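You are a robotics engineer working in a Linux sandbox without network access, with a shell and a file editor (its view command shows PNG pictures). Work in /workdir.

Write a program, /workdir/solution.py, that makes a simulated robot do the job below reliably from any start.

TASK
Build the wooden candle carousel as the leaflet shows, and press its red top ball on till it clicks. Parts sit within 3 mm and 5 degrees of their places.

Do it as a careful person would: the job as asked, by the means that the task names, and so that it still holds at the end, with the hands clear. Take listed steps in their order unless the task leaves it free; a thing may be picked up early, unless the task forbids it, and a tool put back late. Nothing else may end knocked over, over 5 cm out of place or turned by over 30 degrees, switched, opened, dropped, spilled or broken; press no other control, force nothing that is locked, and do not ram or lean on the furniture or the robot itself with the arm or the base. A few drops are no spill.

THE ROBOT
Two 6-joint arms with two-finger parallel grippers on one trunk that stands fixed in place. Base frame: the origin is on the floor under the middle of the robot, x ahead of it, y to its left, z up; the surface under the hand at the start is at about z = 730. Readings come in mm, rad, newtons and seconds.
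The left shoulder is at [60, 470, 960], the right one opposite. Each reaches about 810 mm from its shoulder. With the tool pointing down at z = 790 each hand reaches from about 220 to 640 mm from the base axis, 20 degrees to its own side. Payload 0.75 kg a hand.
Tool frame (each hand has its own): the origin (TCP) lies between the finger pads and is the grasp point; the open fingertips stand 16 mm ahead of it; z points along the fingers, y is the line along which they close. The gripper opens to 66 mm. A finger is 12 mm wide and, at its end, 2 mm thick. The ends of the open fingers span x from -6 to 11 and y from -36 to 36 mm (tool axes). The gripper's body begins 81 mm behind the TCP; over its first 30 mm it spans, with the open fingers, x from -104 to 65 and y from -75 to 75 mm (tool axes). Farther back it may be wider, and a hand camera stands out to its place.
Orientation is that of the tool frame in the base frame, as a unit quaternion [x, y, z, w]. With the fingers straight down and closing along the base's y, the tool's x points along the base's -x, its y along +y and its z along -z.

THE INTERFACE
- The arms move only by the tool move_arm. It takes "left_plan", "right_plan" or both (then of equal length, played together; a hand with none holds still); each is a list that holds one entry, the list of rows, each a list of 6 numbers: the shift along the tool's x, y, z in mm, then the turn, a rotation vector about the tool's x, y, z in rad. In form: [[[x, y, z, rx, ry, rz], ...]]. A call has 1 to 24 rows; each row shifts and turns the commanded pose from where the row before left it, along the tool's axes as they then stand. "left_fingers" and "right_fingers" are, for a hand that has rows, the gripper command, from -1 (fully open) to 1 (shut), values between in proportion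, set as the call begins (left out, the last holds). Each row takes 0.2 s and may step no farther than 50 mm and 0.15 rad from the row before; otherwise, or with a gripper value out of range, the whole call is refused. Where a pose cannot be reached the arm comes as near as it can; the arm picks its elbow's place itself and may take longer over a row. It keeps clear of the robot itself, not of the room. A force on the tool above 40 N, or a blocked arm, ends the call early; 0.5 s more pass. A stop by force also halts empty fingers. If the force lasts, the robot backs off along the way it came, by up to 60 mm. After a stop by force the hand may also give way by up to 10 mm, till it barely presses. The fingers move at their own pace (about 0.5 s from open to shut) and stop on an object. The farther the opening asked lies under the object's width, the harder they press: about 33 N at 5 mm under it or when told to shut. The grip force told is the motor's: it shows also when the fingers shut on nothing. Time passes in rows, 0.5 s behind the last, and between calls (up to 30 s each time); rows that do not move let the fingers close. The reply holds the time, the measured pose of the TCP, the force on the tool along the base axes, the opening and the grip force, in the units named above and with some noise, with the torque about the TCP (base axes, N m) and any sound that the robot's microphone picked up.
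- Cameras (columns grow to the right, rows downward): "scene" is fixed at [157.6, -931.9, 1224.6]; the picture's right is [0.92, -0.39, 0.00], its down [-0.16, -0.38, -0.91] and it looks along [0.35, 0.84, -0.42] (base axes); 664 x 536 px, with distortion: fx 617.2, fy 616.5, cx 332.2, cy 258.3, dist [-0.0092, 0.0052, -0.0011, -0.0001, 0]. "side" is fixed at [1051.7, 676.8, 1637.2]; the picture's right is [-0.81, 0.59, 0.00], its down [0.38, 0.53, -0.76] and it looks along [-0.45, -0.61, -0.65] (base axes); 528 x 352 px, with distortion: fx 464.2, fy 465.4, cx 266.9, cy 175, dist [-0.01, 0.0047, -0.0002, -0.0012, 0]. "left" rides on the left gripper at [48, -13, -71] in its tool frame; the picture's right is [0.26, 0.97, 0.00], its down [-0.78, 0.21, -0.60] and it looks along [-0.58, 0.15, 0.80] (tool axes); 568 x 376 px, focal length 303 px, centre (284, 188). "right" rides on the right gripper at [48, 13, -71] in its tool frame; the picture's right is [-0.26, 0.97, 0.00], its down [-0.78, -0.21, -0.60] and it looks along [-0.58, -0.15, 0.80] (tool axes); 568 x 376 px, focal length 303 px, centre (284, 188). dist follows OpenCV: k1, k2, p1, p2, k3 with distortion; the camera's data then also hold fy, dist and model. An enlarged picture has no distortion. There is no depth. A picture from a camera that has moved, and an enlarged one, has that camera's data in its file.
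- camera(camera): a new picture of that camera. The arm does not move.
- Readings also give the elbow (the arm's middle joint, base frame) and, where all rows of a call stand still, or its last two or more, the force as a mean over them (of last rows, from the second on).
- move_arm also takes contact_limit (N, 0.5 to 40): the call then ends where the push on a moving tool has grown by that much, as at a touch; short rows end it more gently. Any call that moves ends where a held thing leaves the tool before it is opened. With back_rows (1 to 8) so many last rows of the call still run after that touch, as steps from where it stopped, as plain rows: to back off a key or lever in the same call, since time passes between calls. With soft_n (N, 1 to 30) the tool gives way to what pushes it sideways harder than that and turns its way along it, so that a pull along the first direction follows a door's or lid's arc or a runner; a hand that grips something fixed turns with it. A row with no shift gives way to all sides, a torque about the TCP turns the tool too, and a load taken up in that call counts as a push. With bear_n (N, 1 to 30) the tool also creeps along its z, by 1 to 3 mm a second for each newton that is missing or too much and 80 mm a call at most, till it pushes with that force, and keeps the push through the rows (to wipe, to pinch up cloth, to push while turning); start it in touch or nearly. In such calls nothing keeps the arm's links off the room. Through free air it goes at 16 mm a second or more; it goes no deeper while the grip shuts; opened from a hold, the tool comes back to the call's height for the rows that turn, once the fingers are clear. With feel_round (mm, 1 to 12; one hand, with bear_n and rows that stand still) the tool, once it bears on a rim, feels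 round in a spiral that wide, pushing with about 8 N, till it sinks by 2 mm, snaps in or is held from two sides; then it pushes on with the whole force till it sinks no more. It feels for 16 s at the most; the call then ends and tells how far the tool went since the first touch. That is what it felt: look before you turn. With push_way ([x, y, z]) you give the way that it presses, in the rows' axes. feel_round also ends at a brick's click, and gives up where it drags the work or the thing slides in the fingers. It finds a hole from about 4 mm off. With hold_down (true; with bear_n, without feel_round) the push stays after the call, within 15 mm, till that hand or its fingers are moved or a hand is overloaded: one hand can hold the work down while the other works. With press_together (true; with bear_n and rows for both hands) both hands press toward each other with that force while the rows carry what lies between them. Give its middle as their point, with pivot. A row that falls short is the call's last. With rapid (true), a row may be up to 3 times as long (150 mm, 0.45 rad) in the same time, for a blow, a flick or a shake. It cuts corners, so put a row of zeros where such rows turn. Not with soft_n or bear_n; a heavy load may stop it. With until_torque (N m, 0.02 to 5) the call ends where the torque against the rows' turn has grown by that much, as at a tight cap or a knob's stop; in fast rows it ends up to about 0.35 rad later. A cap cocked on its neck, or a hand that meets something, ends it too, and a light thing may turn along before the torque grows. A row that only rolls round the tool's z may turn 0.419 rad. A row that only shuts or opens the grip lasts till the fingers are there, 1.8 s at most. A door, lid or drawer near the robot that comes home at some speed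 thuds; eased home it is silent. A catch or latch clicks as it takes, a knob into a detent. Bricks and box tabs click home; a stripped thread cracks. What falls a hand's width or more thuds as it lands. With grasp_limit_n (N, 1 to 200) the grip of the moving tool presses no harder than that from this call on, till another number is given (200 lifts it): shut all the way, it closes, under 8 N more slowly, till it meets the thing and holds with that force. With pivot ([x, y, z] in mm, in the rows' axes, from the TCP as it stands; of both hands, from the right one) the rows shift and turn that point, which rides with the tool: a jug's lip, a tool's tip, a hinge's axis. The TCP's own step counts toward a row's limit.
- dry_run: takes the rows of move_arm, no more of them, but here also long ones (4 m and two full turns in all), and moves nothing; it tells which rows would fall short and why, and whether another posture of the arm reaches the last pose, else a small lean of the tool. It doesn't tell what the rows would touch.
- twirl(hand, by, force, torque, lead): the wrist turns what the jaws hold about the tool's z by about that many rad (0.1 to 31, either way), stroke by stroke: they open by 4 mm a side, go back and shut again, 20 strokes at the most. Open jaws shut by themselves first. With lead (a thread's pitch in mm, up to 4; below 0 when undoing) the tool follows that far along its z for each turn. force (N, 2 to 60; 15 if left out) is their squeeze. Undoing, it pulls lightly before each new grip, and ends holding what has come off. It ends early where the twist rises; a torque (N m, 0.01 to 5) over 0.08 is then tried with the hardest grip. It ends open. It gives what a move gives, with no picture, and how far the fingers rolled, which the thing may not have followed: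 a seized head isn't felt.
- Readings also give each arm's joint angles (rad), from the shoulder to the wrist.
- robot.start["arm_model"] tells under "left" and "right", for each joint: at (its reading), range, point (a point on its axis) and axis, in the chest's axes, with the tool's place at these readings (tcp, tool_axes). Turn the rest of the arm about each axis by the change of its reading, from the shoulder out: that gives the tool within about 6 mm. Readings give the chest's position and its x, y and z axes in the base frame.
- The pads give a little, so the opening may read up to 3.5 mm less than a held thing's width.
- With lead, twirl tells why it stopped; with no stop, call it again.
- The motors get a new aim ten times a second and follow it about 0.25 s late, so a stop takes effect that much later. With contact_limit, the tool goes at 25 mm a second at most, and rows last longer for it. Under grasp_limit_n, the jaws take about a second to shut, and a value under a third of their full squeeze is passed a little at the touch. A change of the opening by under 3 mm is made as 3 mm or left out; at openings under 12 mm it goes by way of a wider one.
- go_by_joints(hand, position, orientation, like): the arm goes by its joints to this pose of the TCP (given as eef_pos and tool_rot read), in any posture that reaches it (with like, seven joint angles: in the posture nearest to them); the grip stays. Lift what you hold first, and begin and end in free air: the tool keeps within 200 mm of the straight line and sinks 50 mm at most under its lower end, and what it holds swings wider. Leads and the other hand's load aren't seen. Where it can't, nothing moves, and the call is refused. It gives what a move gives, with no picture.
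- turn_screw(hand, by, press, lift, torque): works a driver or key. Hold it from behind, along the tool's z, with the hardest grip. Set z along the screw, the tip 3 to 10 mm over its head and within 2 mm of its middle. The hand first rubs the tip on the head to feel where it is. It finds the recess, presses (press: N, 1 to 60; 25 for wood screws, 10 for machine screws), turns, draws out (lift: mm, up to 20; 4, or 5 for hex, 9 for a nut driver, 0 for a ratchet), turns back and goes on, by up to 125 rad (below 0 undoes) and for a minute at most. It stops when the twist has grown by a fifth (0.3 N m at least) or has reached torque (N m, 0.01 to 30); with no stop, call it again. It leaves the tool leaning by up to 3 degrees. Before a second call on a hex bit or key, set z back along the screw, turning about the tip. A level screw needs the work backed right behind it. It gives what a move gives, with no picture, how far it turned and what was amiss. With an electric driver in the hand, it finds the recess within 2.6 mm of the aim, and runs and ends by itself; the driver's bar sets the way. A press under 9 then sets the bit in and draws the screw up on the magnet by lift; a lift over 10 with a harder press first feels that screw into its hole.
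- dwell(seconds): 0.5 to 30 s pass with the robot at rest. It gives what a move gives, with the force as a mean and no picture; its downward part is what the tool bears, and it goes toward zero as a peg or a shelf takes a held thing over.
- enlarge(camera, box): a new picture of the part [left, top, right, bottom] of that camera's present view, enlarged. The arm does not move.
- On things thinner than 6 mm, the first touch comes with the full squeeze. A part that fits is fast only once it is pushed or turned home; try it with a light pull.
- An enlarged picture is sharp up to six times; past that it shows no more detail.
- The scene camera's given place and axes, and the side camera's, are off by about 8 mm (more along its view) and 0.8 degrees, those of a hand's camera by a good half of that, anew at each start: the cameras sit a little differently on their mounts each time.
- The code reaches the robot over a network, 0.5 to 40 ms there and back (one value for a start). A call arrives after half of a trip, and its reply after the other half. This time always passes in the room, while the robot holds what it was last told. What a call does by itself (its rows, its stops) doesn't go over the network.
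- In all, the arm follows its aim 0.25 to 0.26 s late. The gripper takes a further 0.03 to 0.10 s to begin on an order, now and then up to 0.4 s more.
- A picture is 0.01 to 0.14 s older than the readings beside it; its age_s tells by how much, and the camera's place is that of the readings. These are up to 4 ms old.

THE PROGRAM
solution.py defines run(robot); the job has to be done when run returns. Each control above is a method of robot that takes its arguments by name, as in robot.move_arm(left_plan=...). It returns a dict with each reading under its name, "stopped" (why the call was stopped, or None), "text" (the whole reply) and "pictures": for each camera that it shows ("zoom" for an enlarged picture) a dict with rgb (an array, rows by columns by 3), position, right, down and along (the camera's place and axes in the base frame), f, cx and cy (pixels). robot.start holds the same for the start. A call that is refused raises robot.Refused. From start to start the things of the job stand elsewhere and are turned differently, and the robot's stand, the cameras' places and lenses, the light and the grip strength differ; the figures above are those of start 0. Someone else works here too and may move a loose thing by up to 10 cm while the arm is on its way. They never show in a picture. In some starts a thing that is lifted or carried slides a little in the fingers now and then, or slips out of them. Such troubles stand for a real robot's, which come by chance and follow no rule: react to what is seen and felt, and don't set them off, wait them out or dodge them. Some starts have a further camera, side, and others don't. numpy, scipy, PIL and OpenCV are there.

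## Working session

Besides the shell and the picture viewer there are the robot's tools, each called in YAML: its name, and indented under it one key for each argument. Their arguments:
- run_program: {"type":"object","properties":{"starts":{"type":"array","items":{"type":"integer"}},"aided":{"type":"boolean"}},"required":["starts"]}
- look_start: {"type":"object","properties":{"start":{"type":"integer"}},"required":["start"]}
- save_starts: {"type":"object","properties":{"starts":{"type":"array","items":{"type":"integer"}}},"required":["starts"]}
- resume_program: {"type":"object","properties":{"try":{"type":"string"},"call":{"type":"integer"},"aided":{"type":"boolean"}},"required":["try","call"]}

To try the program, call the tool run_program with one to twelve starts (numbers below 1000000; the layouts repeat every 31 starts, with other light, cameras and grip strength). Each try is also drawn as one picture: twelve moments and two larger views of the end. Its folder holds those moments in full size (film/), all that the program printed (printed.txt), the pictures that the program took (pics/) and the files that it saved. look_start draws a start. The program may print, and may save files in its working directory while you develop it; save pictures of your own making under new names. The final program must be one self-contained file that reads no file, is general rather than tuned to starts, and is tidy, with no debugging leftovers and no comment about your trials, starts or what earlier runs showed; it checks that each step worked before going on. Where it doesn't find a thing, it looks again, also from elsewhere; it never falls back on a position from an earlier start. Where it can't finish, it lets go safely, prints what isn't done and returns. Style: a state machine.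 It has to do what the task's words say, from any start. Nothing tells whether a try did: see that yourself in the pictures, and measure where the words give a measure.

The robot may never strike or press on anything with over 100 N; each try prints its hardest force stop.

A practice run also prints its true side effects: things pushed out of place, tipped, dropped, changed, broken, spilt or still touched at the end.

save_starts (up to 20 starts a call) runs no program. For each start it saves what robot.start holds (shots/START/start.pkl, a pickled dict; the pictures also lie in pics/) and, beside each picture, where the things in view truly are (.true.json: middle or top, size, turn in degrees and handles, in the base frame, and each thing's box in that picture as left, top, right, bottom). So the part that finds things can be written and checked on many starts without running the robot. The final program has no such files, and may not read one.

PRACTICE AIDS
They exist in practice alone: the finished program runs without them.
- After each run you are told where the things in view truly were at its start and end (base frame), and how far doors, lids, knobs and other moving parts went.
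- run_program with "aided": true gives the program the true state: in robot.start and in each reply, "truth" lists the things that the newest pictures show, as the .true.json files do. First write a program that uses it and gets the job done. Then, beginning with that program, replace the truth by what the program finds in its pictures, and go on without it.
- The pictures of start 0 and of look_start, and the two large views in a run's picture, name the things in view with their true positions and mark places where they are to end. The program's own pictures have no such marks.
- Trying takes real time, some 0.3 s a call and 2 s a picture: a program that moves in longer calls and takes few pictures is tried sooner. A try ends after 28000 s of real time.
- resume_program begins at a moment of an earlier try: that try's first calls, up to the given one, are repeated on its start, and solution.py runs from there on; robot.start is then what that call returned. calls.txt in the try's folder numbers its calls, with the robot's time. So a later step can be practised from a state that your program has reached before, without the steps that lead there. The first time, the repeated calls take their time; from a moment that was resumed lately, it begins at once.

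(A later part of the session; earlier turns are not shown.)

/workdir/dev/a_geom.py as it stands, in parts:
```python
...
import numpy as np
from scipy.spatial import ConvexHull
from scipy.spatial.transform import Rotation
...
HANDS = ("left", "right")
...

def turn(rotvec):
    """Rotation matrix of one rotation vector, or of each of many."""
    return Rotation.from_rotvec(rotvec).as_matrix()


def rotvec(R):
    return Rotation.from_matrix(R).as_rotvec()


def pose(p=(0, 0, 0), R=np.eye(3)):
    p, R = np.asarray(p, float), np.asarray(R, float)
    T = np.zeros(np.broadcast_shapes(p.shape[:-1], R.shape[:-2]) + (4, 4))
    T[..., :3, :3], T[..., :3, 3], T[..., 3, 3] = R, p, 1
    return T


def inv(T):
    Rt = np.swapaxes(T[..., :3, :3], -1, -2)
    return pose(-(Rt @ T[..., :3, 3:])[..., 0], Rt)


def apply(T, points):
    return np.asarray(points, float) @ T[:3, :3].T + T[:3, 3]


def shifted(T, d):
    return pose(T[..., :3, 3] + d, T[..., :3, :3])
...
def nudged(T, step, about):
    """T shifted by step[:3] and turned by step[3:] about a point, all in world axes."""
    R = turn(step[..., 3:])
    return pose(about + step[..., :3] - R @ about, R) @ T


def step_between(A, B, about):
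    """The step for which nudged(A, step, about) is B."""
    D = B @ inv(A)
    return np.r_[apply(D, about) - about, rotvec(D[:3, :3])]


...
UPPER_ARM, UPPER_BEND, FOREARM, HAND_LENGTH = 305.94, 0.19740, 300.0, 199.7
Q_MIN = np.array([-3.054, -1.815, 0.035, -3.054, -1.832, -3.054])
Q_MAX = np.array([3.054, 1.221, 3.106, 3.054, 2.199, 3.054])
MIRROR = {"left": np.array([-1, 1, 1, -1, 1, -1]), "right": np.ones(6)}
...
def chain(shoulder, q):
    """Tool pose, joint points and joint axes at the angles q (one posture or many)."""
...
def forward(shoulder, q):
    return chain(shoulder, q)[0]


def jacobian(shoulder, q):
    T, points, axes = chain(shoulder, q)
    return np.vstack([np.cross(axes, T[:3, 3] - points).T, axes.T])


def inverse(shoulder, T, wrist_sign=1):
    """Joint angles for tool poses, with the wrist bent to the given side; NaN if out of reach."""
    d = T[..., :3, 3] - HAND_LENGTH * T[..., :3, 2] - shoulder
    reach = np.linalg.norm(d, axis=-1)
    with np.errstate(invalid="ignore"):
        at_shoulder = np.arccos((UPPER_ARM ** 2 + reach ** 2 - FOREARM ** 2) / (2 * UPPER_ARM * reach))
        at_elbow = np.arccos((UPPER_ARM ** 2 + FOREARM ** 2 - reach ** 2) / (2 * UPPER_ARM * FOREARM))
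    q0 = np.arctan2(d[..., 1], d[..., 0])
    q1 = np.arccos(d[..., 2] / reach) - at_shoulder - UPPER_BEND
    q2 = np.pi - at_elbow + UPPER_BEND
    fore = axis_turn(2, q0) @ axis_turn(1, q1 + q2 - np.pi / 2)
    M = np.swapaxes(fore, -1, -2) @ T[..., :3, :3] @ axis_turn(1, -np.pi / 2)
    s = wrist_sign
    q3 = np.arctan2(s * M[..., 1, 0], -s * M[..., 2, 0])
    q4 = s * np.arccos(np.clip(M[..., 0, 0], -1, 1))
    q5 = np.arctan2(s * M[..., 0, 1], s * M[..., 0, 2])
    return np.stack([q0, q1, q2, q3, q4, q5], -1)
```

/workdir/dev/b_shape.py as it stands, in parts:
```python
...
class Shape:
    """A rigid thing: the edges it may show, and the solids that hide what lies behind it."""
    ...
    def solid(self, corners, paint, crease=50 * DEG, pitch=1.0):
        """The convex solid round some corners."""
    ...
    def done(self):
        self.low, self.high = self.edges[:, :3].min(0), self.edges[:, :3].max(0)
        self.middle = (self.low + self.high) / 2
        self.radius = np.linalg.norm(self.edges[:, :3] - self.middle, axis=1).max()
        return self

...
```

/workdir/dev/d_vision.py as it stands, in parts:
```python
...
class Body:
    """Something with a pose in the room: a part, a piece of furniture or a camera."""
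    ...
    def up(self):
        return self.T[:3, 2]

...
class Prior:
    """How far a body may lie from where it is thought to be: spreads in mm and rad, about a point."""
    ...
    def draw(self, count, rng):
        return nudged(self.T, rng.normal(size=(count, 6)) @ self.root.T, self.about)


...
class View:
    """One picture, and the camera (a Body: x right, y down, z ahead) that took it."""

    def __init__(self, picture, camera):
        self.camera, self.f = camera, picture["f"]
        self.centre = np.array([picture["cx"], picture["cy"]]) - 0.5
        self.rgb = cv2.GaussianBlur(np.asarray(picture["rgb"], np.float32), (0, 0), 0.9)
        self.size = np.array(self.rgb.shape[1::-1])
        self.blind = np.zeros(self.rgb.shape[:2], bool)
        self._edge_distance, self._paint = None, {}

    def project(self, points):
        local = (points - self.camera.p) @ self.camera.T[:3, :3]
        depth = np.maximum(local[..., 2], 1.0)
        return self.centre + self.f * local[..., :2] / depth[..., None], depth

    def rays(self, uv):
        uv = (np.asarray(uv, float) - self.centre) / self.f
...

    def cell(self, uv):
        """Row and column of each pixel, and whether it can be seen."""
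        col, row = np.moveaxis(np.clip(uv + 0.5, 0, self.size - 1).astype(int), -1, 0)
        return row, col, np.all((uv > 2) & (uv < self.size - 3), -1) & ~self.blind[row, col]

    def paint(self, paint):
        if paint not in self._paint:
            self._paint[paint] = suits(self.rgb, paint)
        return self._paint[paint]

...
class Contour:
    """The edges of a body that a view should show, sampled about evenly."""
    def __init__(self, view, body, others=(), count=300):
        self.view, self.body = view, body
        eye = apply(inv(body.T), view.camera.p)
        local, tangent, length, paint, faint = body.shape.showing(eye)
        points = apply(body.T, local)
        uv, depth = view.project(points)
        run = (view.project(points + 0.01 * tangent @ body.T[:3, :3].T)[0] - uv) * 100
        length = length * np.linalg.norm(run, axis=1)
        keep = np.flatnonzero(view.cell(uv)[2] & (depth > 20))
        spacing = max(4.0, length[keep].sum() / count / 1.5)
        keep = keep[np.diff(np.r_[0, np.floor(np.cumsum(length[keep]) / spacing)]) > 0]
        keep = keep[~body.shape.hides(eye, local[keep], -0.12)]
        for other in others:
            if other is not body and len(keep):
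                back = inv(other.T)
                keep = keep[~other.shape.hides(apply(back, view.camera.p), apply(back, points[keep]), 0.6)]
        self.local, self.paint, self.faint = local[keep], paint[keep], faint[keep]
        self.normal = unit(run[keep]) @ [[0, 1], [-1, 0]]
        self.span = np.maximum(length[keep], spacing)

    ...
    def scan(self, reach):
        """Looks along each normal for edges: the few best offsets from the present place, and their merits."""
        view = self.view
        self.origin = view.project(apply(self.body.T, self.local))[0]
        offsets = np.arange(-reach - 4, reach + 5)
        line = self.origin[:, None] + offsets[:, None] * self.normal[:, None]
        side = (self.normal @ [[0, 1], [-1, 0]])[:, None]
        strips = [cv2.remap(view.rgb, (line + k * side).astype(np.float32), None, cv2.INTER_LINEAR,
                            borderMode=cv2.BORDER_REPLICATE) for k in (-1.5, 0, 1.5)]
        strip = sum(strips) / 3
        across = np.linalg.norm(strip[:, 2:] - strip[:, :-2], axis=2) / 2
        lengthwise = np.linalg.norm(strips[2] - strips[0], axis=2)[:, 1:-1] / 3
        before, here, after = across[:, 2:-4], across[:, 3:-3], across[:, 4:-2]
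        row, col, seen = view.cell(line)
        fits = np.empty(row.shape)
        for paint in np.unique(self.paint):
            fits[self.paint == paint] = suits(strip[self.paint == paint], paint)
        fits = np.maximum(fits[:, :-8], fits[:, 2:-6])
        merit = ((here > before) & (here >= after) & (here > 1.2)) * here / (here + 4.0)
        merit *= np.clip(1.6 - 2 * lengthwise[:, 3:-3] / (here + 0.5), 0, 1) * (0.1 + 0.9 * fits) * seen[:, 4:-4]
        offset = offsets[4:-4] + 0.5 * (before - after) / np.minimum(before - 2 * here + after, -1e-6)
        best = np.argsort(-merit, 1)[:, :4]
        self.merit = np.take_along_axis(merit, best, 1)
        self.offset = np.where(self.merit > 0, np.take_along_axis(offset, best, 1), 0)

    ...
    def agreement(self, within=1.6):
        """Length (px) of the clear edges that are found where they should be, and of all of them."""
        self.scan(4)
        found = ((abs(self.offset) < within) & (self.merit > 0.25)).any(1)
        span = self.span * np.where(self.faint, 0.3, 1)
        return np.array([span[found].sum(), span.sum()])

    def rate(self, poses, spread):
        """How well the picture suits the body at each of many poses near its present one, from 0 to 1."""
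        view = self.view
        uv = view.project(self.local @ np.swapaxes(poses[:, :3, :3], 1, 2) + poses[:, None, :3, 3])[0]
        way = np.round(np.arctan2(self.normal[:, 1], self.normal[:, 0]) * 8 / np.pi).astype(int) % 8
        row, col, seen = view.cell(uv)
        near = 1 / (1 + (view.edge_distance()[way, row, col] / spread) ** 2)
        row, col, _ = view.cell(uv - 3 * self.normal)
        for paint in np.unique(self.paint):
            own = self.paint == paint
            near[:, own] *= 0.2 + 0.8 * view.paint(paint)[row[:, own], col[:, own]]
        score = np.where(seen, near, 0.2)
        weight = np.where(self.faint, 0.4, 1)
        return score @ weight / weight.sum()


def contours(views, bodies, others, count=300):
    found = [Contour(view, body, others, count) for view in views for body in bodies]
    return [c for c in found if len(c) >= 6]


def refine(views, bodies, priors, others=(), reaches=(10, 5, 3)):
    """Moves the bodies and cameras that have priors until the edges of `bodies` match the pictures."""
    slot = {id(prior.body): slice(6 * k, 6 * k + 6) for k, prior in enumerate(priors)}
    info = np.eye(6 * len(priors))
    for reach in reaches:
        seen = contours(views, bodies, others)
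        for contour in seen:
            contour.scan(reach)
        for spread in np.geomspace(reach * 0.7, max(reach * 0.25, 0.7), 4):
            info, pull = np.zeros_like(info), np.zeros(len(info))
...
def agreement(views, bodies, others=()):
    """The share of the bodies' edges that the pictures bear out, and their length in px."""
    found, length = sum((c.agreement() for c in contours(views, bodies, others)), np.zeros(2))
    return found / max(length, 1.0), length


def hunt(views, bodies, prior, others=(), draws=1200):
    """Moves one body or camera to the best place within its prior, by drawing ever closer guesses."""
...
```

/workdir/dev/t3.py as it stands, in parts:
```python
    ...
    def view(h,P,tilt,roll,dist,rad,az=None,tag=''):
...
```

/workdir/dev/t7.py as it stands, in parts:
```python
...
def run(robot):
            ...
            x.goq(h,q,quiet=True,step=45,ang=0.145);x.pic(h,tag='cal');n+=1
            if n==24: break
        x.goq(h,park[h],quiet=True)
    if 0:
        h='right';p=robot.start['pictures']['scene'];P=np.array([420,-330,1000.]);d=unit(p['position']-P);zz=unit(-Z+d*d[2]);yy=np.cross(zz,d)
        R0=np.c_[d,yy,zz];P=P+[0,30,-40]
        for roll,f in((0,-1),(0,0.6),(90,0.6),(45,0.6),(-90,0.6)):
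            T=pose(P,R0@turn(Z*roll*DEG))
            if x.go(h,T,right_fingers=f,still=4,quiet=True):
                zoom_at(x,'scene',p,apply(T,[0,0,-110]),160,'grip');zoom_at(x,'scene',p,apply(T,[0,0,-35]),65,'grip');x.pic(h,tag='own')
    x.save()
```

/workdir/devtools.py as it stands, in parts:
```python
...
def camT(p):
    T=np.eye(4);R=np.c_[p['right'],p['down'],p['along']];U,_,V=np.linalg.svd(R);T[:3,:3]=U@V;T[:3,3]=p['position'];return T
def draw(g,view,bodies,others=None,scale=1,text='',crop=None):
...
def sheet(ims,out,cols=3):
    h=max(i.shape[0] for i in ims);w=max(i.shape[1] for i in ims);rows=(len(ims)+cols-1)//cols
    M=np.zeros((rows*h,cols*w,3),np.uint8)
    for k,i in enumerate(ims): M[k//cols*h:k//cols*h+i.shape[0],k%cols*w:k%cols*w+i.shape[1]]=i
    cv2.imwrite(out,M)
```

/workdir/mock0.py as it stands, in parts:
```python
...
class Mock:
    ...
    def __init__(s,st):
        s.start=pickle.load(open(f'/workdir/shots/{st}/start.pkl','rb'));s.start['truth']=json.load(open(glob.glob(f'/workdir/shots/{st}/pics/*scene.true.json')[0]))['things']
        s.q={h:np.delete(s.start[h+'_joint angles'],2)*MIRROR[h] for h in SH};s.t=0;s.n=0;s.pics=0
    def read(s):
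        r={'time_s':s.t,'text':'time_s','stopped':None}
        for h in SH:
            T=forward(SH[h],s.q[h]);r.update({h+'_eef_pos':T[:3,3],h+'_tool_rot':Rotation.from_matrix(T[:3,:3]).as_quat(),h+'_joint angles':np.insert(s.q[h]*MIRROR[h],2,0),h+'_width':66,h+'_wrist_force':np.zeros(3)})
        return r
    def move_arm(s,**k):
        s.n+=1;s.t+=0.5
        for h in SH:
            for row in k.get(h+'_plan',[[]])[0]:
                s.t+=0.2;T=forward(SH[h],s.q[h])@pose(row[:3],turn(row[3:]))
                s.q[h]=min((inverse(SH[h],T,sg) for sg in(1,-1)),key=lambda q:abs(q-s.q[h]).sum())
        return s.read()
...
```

```bash
cd /workdir
python3 - <<'EOF'
s=open('dev/a_geom.py').read()
s=s.replace('''Q_MIN = np.array([-3.054, -1.815, 0.035, -3.054, -1.832, -3.054])
Q_MAX = np.array([3.054, 1.221, 3.106, 3.054, 2.199, 3.054])''','''Q_MIN = np.array([-2.0, -1.75, 0.25, -3.0, 0.12, -3.0])       # the wrist stays bent to one side
Q_MAX = np.array([2.0, 1.19, 3.0, 3.0, 2.15, 3.0])''')
s=s.replace('''def inverse(shoulder, T, wrist_sign=1):
    """Joint angles for tool poses, with the wrist bent to the given side; NaN if out of reach."""''','''def inverse(shoulder, T):
    """Joint angles for tool poses; NaN if out of reach."""''')
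s=s.replace('''    s = wrist_sign
    q3 = np.arctan2(s * M[..., 1, 0], -s * M[..., 2, 0])
    q4 = s * np.arccos(np.clip(M[..., 0, 0], -1, 1))
    q5 = np.arctan2(s * M[..., 0, 1], s * M[..., 0, 2])
''','''    q3 = np.arctan2(M[..., 1, 0], -M[..., 2, 0])
    q4 = np.arccos(np.clip(M[..., 0, 0], -1, 1))
    q5 = np.arctan2(M[..., 0, 1], M[..., 0, 2])
''')
s=s.replace('''def turn(rotvec):
    """Rotation matrix of one rotation vector, or of each of many."""
    return Rotation.from_rotvec(rotvec).as_matrix()


def rotvec(R):
    return Rotation.from_matrix(R).as_rotvec()
''','''def turn(vector):
    """Rotation matrix of one rotation vector, or of each of many."""
    return Rotation.from_rotvec(np.reshape(vector, (-1, 3))).as_matrix().reshape(np.shape(vector) + (3,))


def rotvec(R):
    return Rotation.from_matrix(R.reshape(-1, 3, 3)).as_rotvec().reshape(R.shape[:-1])
''')
s=s.replace('''def apply(T, points):
    return np.asarray(points, float) @ T[:3, :3].T + T[:3, 3]
''','''def apply(T, points):
    """One point or a list of them, placed by one pose or by each of many."""
    moved = np.atleast_2d(points) @ np.swapaxes(T[..., :3, :3], -1, -2) + T[..., None, :3, 3]
    return moved if np.ndim(points) > 1 else moved[..., 0, :]
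''')
s=s.replace('''    return pose(about + step[..., :3] - R @ about, R) @ T
''','''    return pose(about + step[..., :3] - (R @ about[..., None])[..., 0], R) @ T
''')
s=s.replace('''    return np.r_[apply(D, about) - about, rotvec(D[:3, :3])]
''','''    shift = (D[..., :3, :3] @ about[..., None])[..., 0] + D[..., :3, 3] - about
    return np.concatenate([shift, rotvec(D[..., :3, :3])], -1)
''')
s=s.replace("from scipy.spatial import ConvexHull","from scipy.spatial import ConvexHull, cKDTree")
open('dev/a_geom.py','w').write(s)

s=open('dev/d_vision.py').read()
s=s.replace('''    """One picture, and the camera (a Body: x right, y down, z ahead) that took it."""

    def __init__(self, picture, camera):''','''    """One picture, the camera (a Body: x right, y down, z ahead) that took it, and the spheres in its way."""

    def __init__(self, picture, camera, spheres=np.zeros((0, 4))):''')
s=s.replace('''        self.blind = np.zeros(self.rgb.shape[:2], bool)
        self._edge_distance, self._paint = None, {}
''','''        self._edge_distance, self._paint = None, {}
        self.screen = np.full(self.rgb.shape[:2], np.inf, np.float32)
        uv, depth = self.project(spheres[:, :3])
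        for k in np.argsort(-depth):
            if depth[k] > spheres[k, 3]:
                radius = self.f * (spheres[k, 3] + 0.6) * np.linalg.norm(spheres[k, :3] - camera.p) / depth[k] ** 2
                cv2.circle(self.screen, tuple(uv[k].round().astype(int).tolist()), int(radius) + 1, float(depth[k]), -1)
''')
s=s.replace('''    def cell(self, uv):
        """Row and column of each pixel, and whether it can be seen."""''','''    def cell(self, uv, depth):
        """Row and column of each pixel, and whether a point at that depth can be seen there."""''')
s=s.replace("& ~self.blind[row, col]","& (self.screen[row, col] > depth)")
s=s.replace("view.cell(uv)[2] & (depth > 20)","view.cell(uv, depth)[2] & (depth > 20)")
s=s.replace("self.local, self.paint, self.faint = local[keep], paint[keep], faint[keep]","self.local, self.depth, self.paint, self.faint = local[keep], depth[keep], paint[keep], faint[keep]")
s=s.replace("row, col, seen = view.cell(line)","row, col, seen = view.cell(line, self.depth[:, None])")
s=s.replace("uv = view.project(self.local @ np.swapaxes(poses[:, :3, :3], 1, 2) + poses[:, None, :3, 3])[0]","uv = view.project(apply(poses, self.local))[0]")
s=s.replace("row, col, seen = view.cell(uv)","row, col, seen = view.cell(uv, self.depth)")
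s=s.replace("view.cell(uv - 3 * self.normal)","view.cell(uv - 3 * self.normal, 0)")
s=s.replace('''    def cell(self, uv, depth):''','''    def covers(self, body):
        """Whether some of the body may lie in the picture."""
        uv, depth = self.project(body.middle)
        radius = body.shape.radius
        return depth < 2 * radius or np.all(abs(uv - self.size / 2) < self.size / 2 + 1.5 * self.f * radius / depth)

    def cell(self, uv, depth):''')
s=s.replace("found = [Contour(view, body, others, count) for view in views for body in bodies]","found = [Contour(view, body, others, count) for view in views for body in bodies if view.covers(body)]")
open('dev/d_vision.py','w').write(s)
EOF
cat > dev/e_arm.py <<'EOF'


# ---------------------------------------------------------------- the arms

SHOULDERS = {"left": np.array([60.0, 470, 960]), "right": np.array([60.0, -470, 960])}
TIP, PAD_X, OPEN = 16.0, 3.5, 66.0      # fingertips ahead of the TCP, their middle beside it, widest opening


def finger_section(depth):
    """A finger's extent at a depth behind its tip: along x, and outward from the tip's inner face."""
    return (np.interp(depth, [0, 66, 89], [-1.4, -28.5, -20]), np.interp(depth, [0, 48, 66, 89], [8.4, 18, 27.5, 20]),
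            0.11 * depth, np.interp(depth, [0, 46, 76], [1.6, 23, 27.5]))


def finger_shape(side):
    sections = [(depth, finger_section(depth)) for depth in (0, 40)]
    shape = Shape().solid([(x, side * y, TIP - depth) for depth, s in sections for x in s[:2] for y in s[2:]], BLACK)
    shape.edges = shape.edges[shape.edges[:, 2] > TIP - 39]
    shape.edges[:, 13] = OUTLINE
    return shape.done()


def hand_spheres():
    """Spheres (x, y, z, radius) that fill the shut hand, and the way each one moves as the fingers open."""
    rows = []
    for depth in (1, 3.5, 6.5, 10, 14.5, 20, 27, 36, 48, 62, 78):
        x0, x1, y0, y1 = finger_section(depth)
        r = (y1 - y0) / 2
        for x in np.linspace(x0 + 0.8 * r, x1 - 0.8 * r, 4 if depth < 7 or depth > 50 else 3):
            rows += [(x, side * (y0 + r), TIP - depth, r, side) for side in (-1, 1)]
    rows += [(x, y, -87, 16, 0) for x in (-8, 8) for y in np.linspace(-63, 63, 7)]
    rows += [(x, side * y, z, r, 0) for side in (-1, 1) for x, y, z, r in
             [(-26, 18, -100, 16), (22, 16, -96, 14), (52, 16, -86, 13), (-80, 8, -120, 21), (-97, 8, -110, 20)]]
    rows += [(-10, 0, -120, 30, 0), (-52, 0, -122, 20, 0), (0, 0, -160, 40, 0), (0, 0, -200, 40, 0)]
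    return np.array(rows)


HAND_SPHERES = hand_spheres()
FOREARM_STOPS, UPPER_ARM_STOPS = np.linspace(0, 0.85, 7)[:, None], np.linspace(0, 0.8, 5)[:, None]
RADII = np.r_[HAND_SPHERES[:, 3], [36] * len(FOREARM_STOPS), [48] * len(UPPER_ARM_STOPS)]
LOCAL_SPREAD = np.array([0.9, 0.9, 0.9, 0.003, 0.003, 0.003])    # what the calibration leaves unexplained


def hand_points(width):
    return HAND_SPHERES[:, :3] + np.outer(HAND_SPHERES[:, 4], Y) * width / 2


def picture_pose(picture):
    R = Rotation.from_matrix(np.c_[picture["right"], picture["down"], picture["along"]]).as_matrix()
    return pose(picture["position"], R)


class Setback(Exception):
    """A step did not go as planned."""


class Arm:
    """One arm: where its hand truly is, and moves that allow for the friction in its joints."""

    # Calibration: joint offsets, the shift and turn of the arm's root, and those of the hand on the wrist.
    SPREAD = np.r_[[0.02, 0.015, 0.015, 0.06, 0.03, 0.035], [12, 12, 4], [0.008] * 3, [1.0] * 3, [0.008] * 3]

    def __init__(self, robot, hand):
        self.robot, self.hand, self.shoulder = robot, hand, SHOULDERS[hand]
        self.errors, self.doubt, self.sightings = np.zeros(18), np.diag(self.SPREAD ** 2), []
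        self.touch_up = np.eye(4)                      # what the latest pictures added to the calibration
        self.read(robot.start)
        self.command = self.q.copy()
        self.play = np.array([2.5, 20, 7.5, 2.5, 4.5, 3.5]) / 1000       # half of each joint's dead band
        self.mount = inv(forward(self.shoulder, self.q)) @ picture_pose(robot.start["pictures"][hand])
        self.held, self.grip = None, None              # the part in the fingers, and its pose in the tool's frame

    def read(self, reply):
        """Takes the joint angles from a reply, sharpened by the finer reading of the tool's pose."""
        q = np.delete(reply[self.hand + "_joint angles"], 2) * MIRROR[self.hand]
        T = pose(reply[self.hand + "_eef_pos"], Rotation.from_quat(reply[self.hand + "_tool_rot"]).as_matrix())
        weight = 1 / np.repeat([0.08, 0.0007], 3)
        A = np.vstack([jacobian(self.shoulder, q) * weight[:, None], np.eye(6) / 0.0006])
        miss = step_between(forward(self.shoulder, q), T, T[:3, 3]) * weight
        self.q = q + np.linalg.lstsq(A, np.r_[miss, np.zeros(6)], rcond=None)[0]
        self.width = reply[self.hand + "_width"]

    # ---- where the hand is

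    def model(self, q, errors):
        flange = nudged(forward(self.shoulder, q + errors[..., :6]), errors[..., 6:12], self.shoulder)
        return flange @ pose(errors[..., 12:15], turn(errors[..., 15:]))

    def slopes(self, q, about):
        """How the tool's pose, taken about a point, changes with each calibration value."""
        varied = self.model(q, self.errors + 1e-5 * np.eye(18))
        return step_between(self.model(q, self.errors), varied, about).T / 1e-5

    @property
    def tool(self):
        return self.touch_up @ self.model(self.q, self.errors)

    def solve(self, T):
        """The joint readings at which the tool has these poses."""
        wrist = pose(self.errors[12:15], turn(self.errors[15:]))
        root = self.touch_up @ nudged(np.eye(4), self.errors[6:12], self.shoulder)
        return inverse(self.shoulder, inv(root) @ T @ inv(wrist)) - self.errors[:6]

    def points(self, q, width):
        """The centres of the spheres that fill the arm, in one posture or many."""
        _, joints, _ = chain(self.shoulder, q + self.errors[:6])
        root, elbow, wrist = (joints[..., k:k + 1, :] + self.errors[6:9] for k in (0, 2, 3))
        hand = apply(self.touch_up @ self.model(q, self.errors), hand_points(width))
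        return np.concatenate([hand, elbow + FOREARM_STOPS * (wrist - elbow), root + UPPER_ARM_STOPS * (elbow - root)], -2)

    def spheres(self):
        return np.c_[self.points(self.q, self.width), RADII]

    def camera(self):
        """The hand's camera as a body to be fitted, and the prior on its pose."""
        body, about = Body(self.hand, None, self.tool @ self.mount), self.tool[:3, 3]
        J = self.slopes(self.q, about)
        prior = Prior(body, 0, 0, about)
        prior.root = np.linalg.cholesky(J @ self.doubt @ J.T + np.diag(LOCAL_SPREAD ** 2))
        return body, prior

    def sighted(self, camera):
        """Takes the camera's fitted pose as true for the moves that follow."""
        self.touch_up = camera.T @ inv(self.model(self.q, self.errors) @ self.mount)

    def calibrate(self, camera):
        """Adds a camera pose that was fitted to things at rest, and fits the calibration to all so far."""
        self.sightings.append((self.q.copy(), camera.T @ inv(self.mount), camera.spread + np.diag(LOCAL_SPREAD ** 2)))
        for _ in range(3):
            info, pull = np.diag(self.SPREAD ** -2.0), -self.errors / self.SPREAD ** 2
            for q, T, spread in self.sightings:
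                J, miss = self.slopes(q, T[:3, 3]), step_between(self.model(q, self.errors), T, T[:3, 3])
                stiff = np.linalg.inv(spread)
                stiff /= 1 + miss @ stiff @ miss / 30 * (len(self.sightings) > 2)
                info += J.T @ stiff @ J
                pull += J.T @ stiff @ miss
            self.doubt = np.linalg.inv(info)
            self.errors = self.errors + self.doubt @ pull
        self.touch_up = np.eye(4)

    # ---- moves

    def lead(self, q, way):
        """How far the command must lie from each joint to keep it moving this way."""
        reach = np.linalg.norm((forward(self.shoulder, q)[..., :3, 3] - self.shoulder)[..., :2], axis=-1)
        load = np.clip(reach / 550, 0.3, 1.2)[..., None] * [0, 1, 0, 0, 0, 0] + [1, 0, 1, 1, 1, 1]
        return load * (way * self.play + np.array([0, -12, 4, 0, -5, 0]) / 1000)

    def send(self, commands, **options):
        """Takes the command through these joint angles, one row each."""
        for k in range(0, len(commands), 24):
            batch = commands[k:k + 24]
            poses = forward(self.shoulder, np.vstack([self.command, batch]))
            steps = inv(poses[:-1]) @ poses[1:]
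            rows = np.c_[steps[:, :3, 3], rotvec(steps[:, :3, :3])]
            reply = self.robot.move_arm(**{self.hand + "_plan": [rows.tolist()]}, **options)
            self.read(reply)
            self.command = batch[-1].copy()
            if reply["stopped"] or "out of reach" in reply["text"]:
                self.command = self.q.copy()
                raise Setback(f"the {self.hand} arm stopped: {reply['stopped'] or 'out of reach'}")
        return reply

    def follow(self, path, pace=44.0, free=True, **options):
        """Moves the joints from where they are through the given readings, at most `pace` mm a row."""
        path = np.vstack([self.q, path])
        poses = forward(self.shoulder, path)
        between = step_between(poses[:-1], poses[1:], poses[:-1, :3, 3])
        effort = np.max([np.linalg.norm(between[:, :3], axis=1) / pace, np.linalg.norm(between[:, 3:], axis=1) / 0.11,
                         abs(np.diff(path, axis=0)).max(1) / 0.14], 0)
        along = np.r_[0, np.cumsum(effort + 1e-9)]
        stops = np.linspace(0, along[-1], int(along[-1]) + 2)
        path = np.column_stack([np.interp(stops, along, joint) for joint in path.T])
        steps = np.diff(path, axis=0)
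        leads, lead = [], self.command - self.q
        for q, step in zip(path[1:], steps):
            lead = np.where(abs(step) > 0.0006 / len(steps), self.lead(q, np.sign(step)), lead)
            leads.append(lead)
        slack = leads[0] - (self.command - self.q)
        commands = np.vstack([self.command + 0.85 * slack, path[1:] + leads, path[-1] + lead])
        before = self.q
        reply = self.send(self.within_rows(commands), **options)
        moved = np.sign(steps[-1]) * (self.q - np.where(len(steps) > 1, path[-2], before)) > 0.002
        if free:
            lag = np.clip(path[-1] - self.q, -0.02, 0.02) * (moved | (abs(steps[-1]) > 0.002))
            self.command -= 0.35 * lag
            self.play = np.clip(self.play + 0.08 * lag * np.sign(steps[-1]), 0.001, 0.035)
        return reply

    def within_rows(self, commands):
        """The same commands, with any step that is too long for a row split up."""
        commands = np.vstack([self.command, commands])
        poses = forward(self.shoulder, commands)
        steps = step_between(poses[:-1], poses[1:], poses[:-1, :3, 3])
        counts = np.maximum(np.linalg.norm(steps[:, :3], axis=1) / 49, np.linalg.norm(steps[:, 3:], axis=1) / 0.147)
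        return np.vstack([np.linspace(a, b, int(n) + 2)[1:] for a, b, n in zip(commands, commands[1:], counts)])

    def line(self, start, goal):
        """Joint readings along the straight way between two poses of the tool."""
        step = step_between(start, goal, start[:3, 3])
        count = int(np.linalg.norm(step * [1, 1, 1, 100, 100, 100]) / 6) + 2
        return self.solve(nudged(start, np.linspace(0, 1, count)[1:, None] * step, start[:3, 3]))

    def glide(self, goal, pace=12.0, **options):
        """Moves the tool straight to a pose nearby."""
        path = self.line(self.tool, goal)
        if not np.all((path > Q_MIN - 0.04) & (path < Q_MAX + 0.04)) or abs(np.diff(np.vstack([self.q, path]), axis=0)).max() > 0.5:
            raise Setback(f"the {self.hand} arm cannot reach there")
        return self.follow(path, pace, **options)

    def fingers(self, width, rows=1):
        """Sets the opening while the arm stands still; 0 shuts the fingers on what is between them."""
        self.send(np.tile(self.command, (rows, 1)), **self.opening(width))

    def opening(self, width):
        return {self.hand + "_fingers": float(np.clip(1 - 2 * width / OPEN, -1, 1))}
EOF
cat > tmp/f1.py <<'EOF'
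from devtools import *
g=load('a_geom','b_shape','c_parts','d_vision','e_arm');globals().update(g)
FS={s:finger_shape(s) for s in(-1,1)}
def fit(pics,M0):
    cam=Body('c',None,M0);V=[View(p,cam) for p,w in pics]
    pr=Prior(cam,4.5,0.008)
    groups=[[Body('f',FS[s],pose(Y*s*w/2)) for s in(-1,1)] for p,w in pics]
    sc=hunt(V[:1],groups[0],pr,groups[0],2000);refine(V[:1],groups[0],[pr],groups[0],(14,8,4,3))
    return cam,V,groups,sc
ims=[];E=[]
for st in range(20):
    S=pickle.load(open(f'shots/{st}/start.pkl','rb'))
    class R: start=S
    for h in HANDS:
        a=Arm(R,h);cam,V,G,sc=fit([(S['pictures'][h],a.width)],a.mount)
        e=step_between(a.mount,cam.T,a.mount[:3,3]);ag=agreement(V,G[0],G[0]);E.append(np.r_[e[:3],e[3:]*1e3,ag[0],sc,a.mount[:3,3]])
        if st in(1,2):
            im=draw(g,V[0],G[0]);v2=View(S['pictures'][h],cam,np.c_[hand_points(a.width),HAND_SPHERES[:,3]]);m=np.isfinite(v2.screen).astype(np.uint8);im[(m-cv2.erode(m,np.ones((3,3))))>0]=(0,255,0);ims.append(im)
E=np.array(E);print(E[:8].round(1));print(E[0::2].mean(0).round(1),E[1::2].mean(0).round(1),E.std(0).round(1),E[:,6].min(),np.sqrt(np.diag(cam.spread)))
sheet(ims,'tmp/a.png',2)
EOF
./py tmp/f1.py
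```

```text
[[ -1.9  -1.2   7.4   4.   -3.6  -2.6   1.    0.8  47.3 -11.7 -70.8]
 [ -0.1   0.5   3.8  -3.3  -2.8   3.6   0.9   0.8  47.3  13.6 -71.4]
 [  0.6   2.8   2.3  -2.6  -1.    4.4   1.    0.9  47.3 -11.5 -70.9]
 [  1.8   1.5  -2.8  -0.1   0.2  -0.9   0.9   0.7  47.5  13.7 -71.4]
 [ -2.9  -1.6   3.4   1.1  -3.2   1.1   0.9   0.8  47.8 -13.6 -70.9]
 [  7.3   4.2  -1.7  -3.1   1.1   3.    0.9   0.8  47.7  11.7 -71.3]
 [ -4.3  -0.1   8.7   1.4  -2.2   2.8   0.9   0.8  48.1 -13.6 -71. ]
 [ -5.4   0.5   2.3  -2.5  -4.3   0.3   0.9   0.7  47.8  11.4 -71.1]]
[ -0.3   1.3   1.8   0.7  -1.8  -0.4   0.9   0.8  48.  -12.8 -70.8] [  0.6   0.5   1.9  -0.8  -0.4  -0.2   0.9   0.8  47.8  12.6 -71.2] [ 4.1  2.8  3.3  2.5  2.1  3.2  0.1  0.1  0.8 12.7  0.3] 0.45191063779052065 [0.472 0.753 0.677 0.006 0.006 0.005]
```

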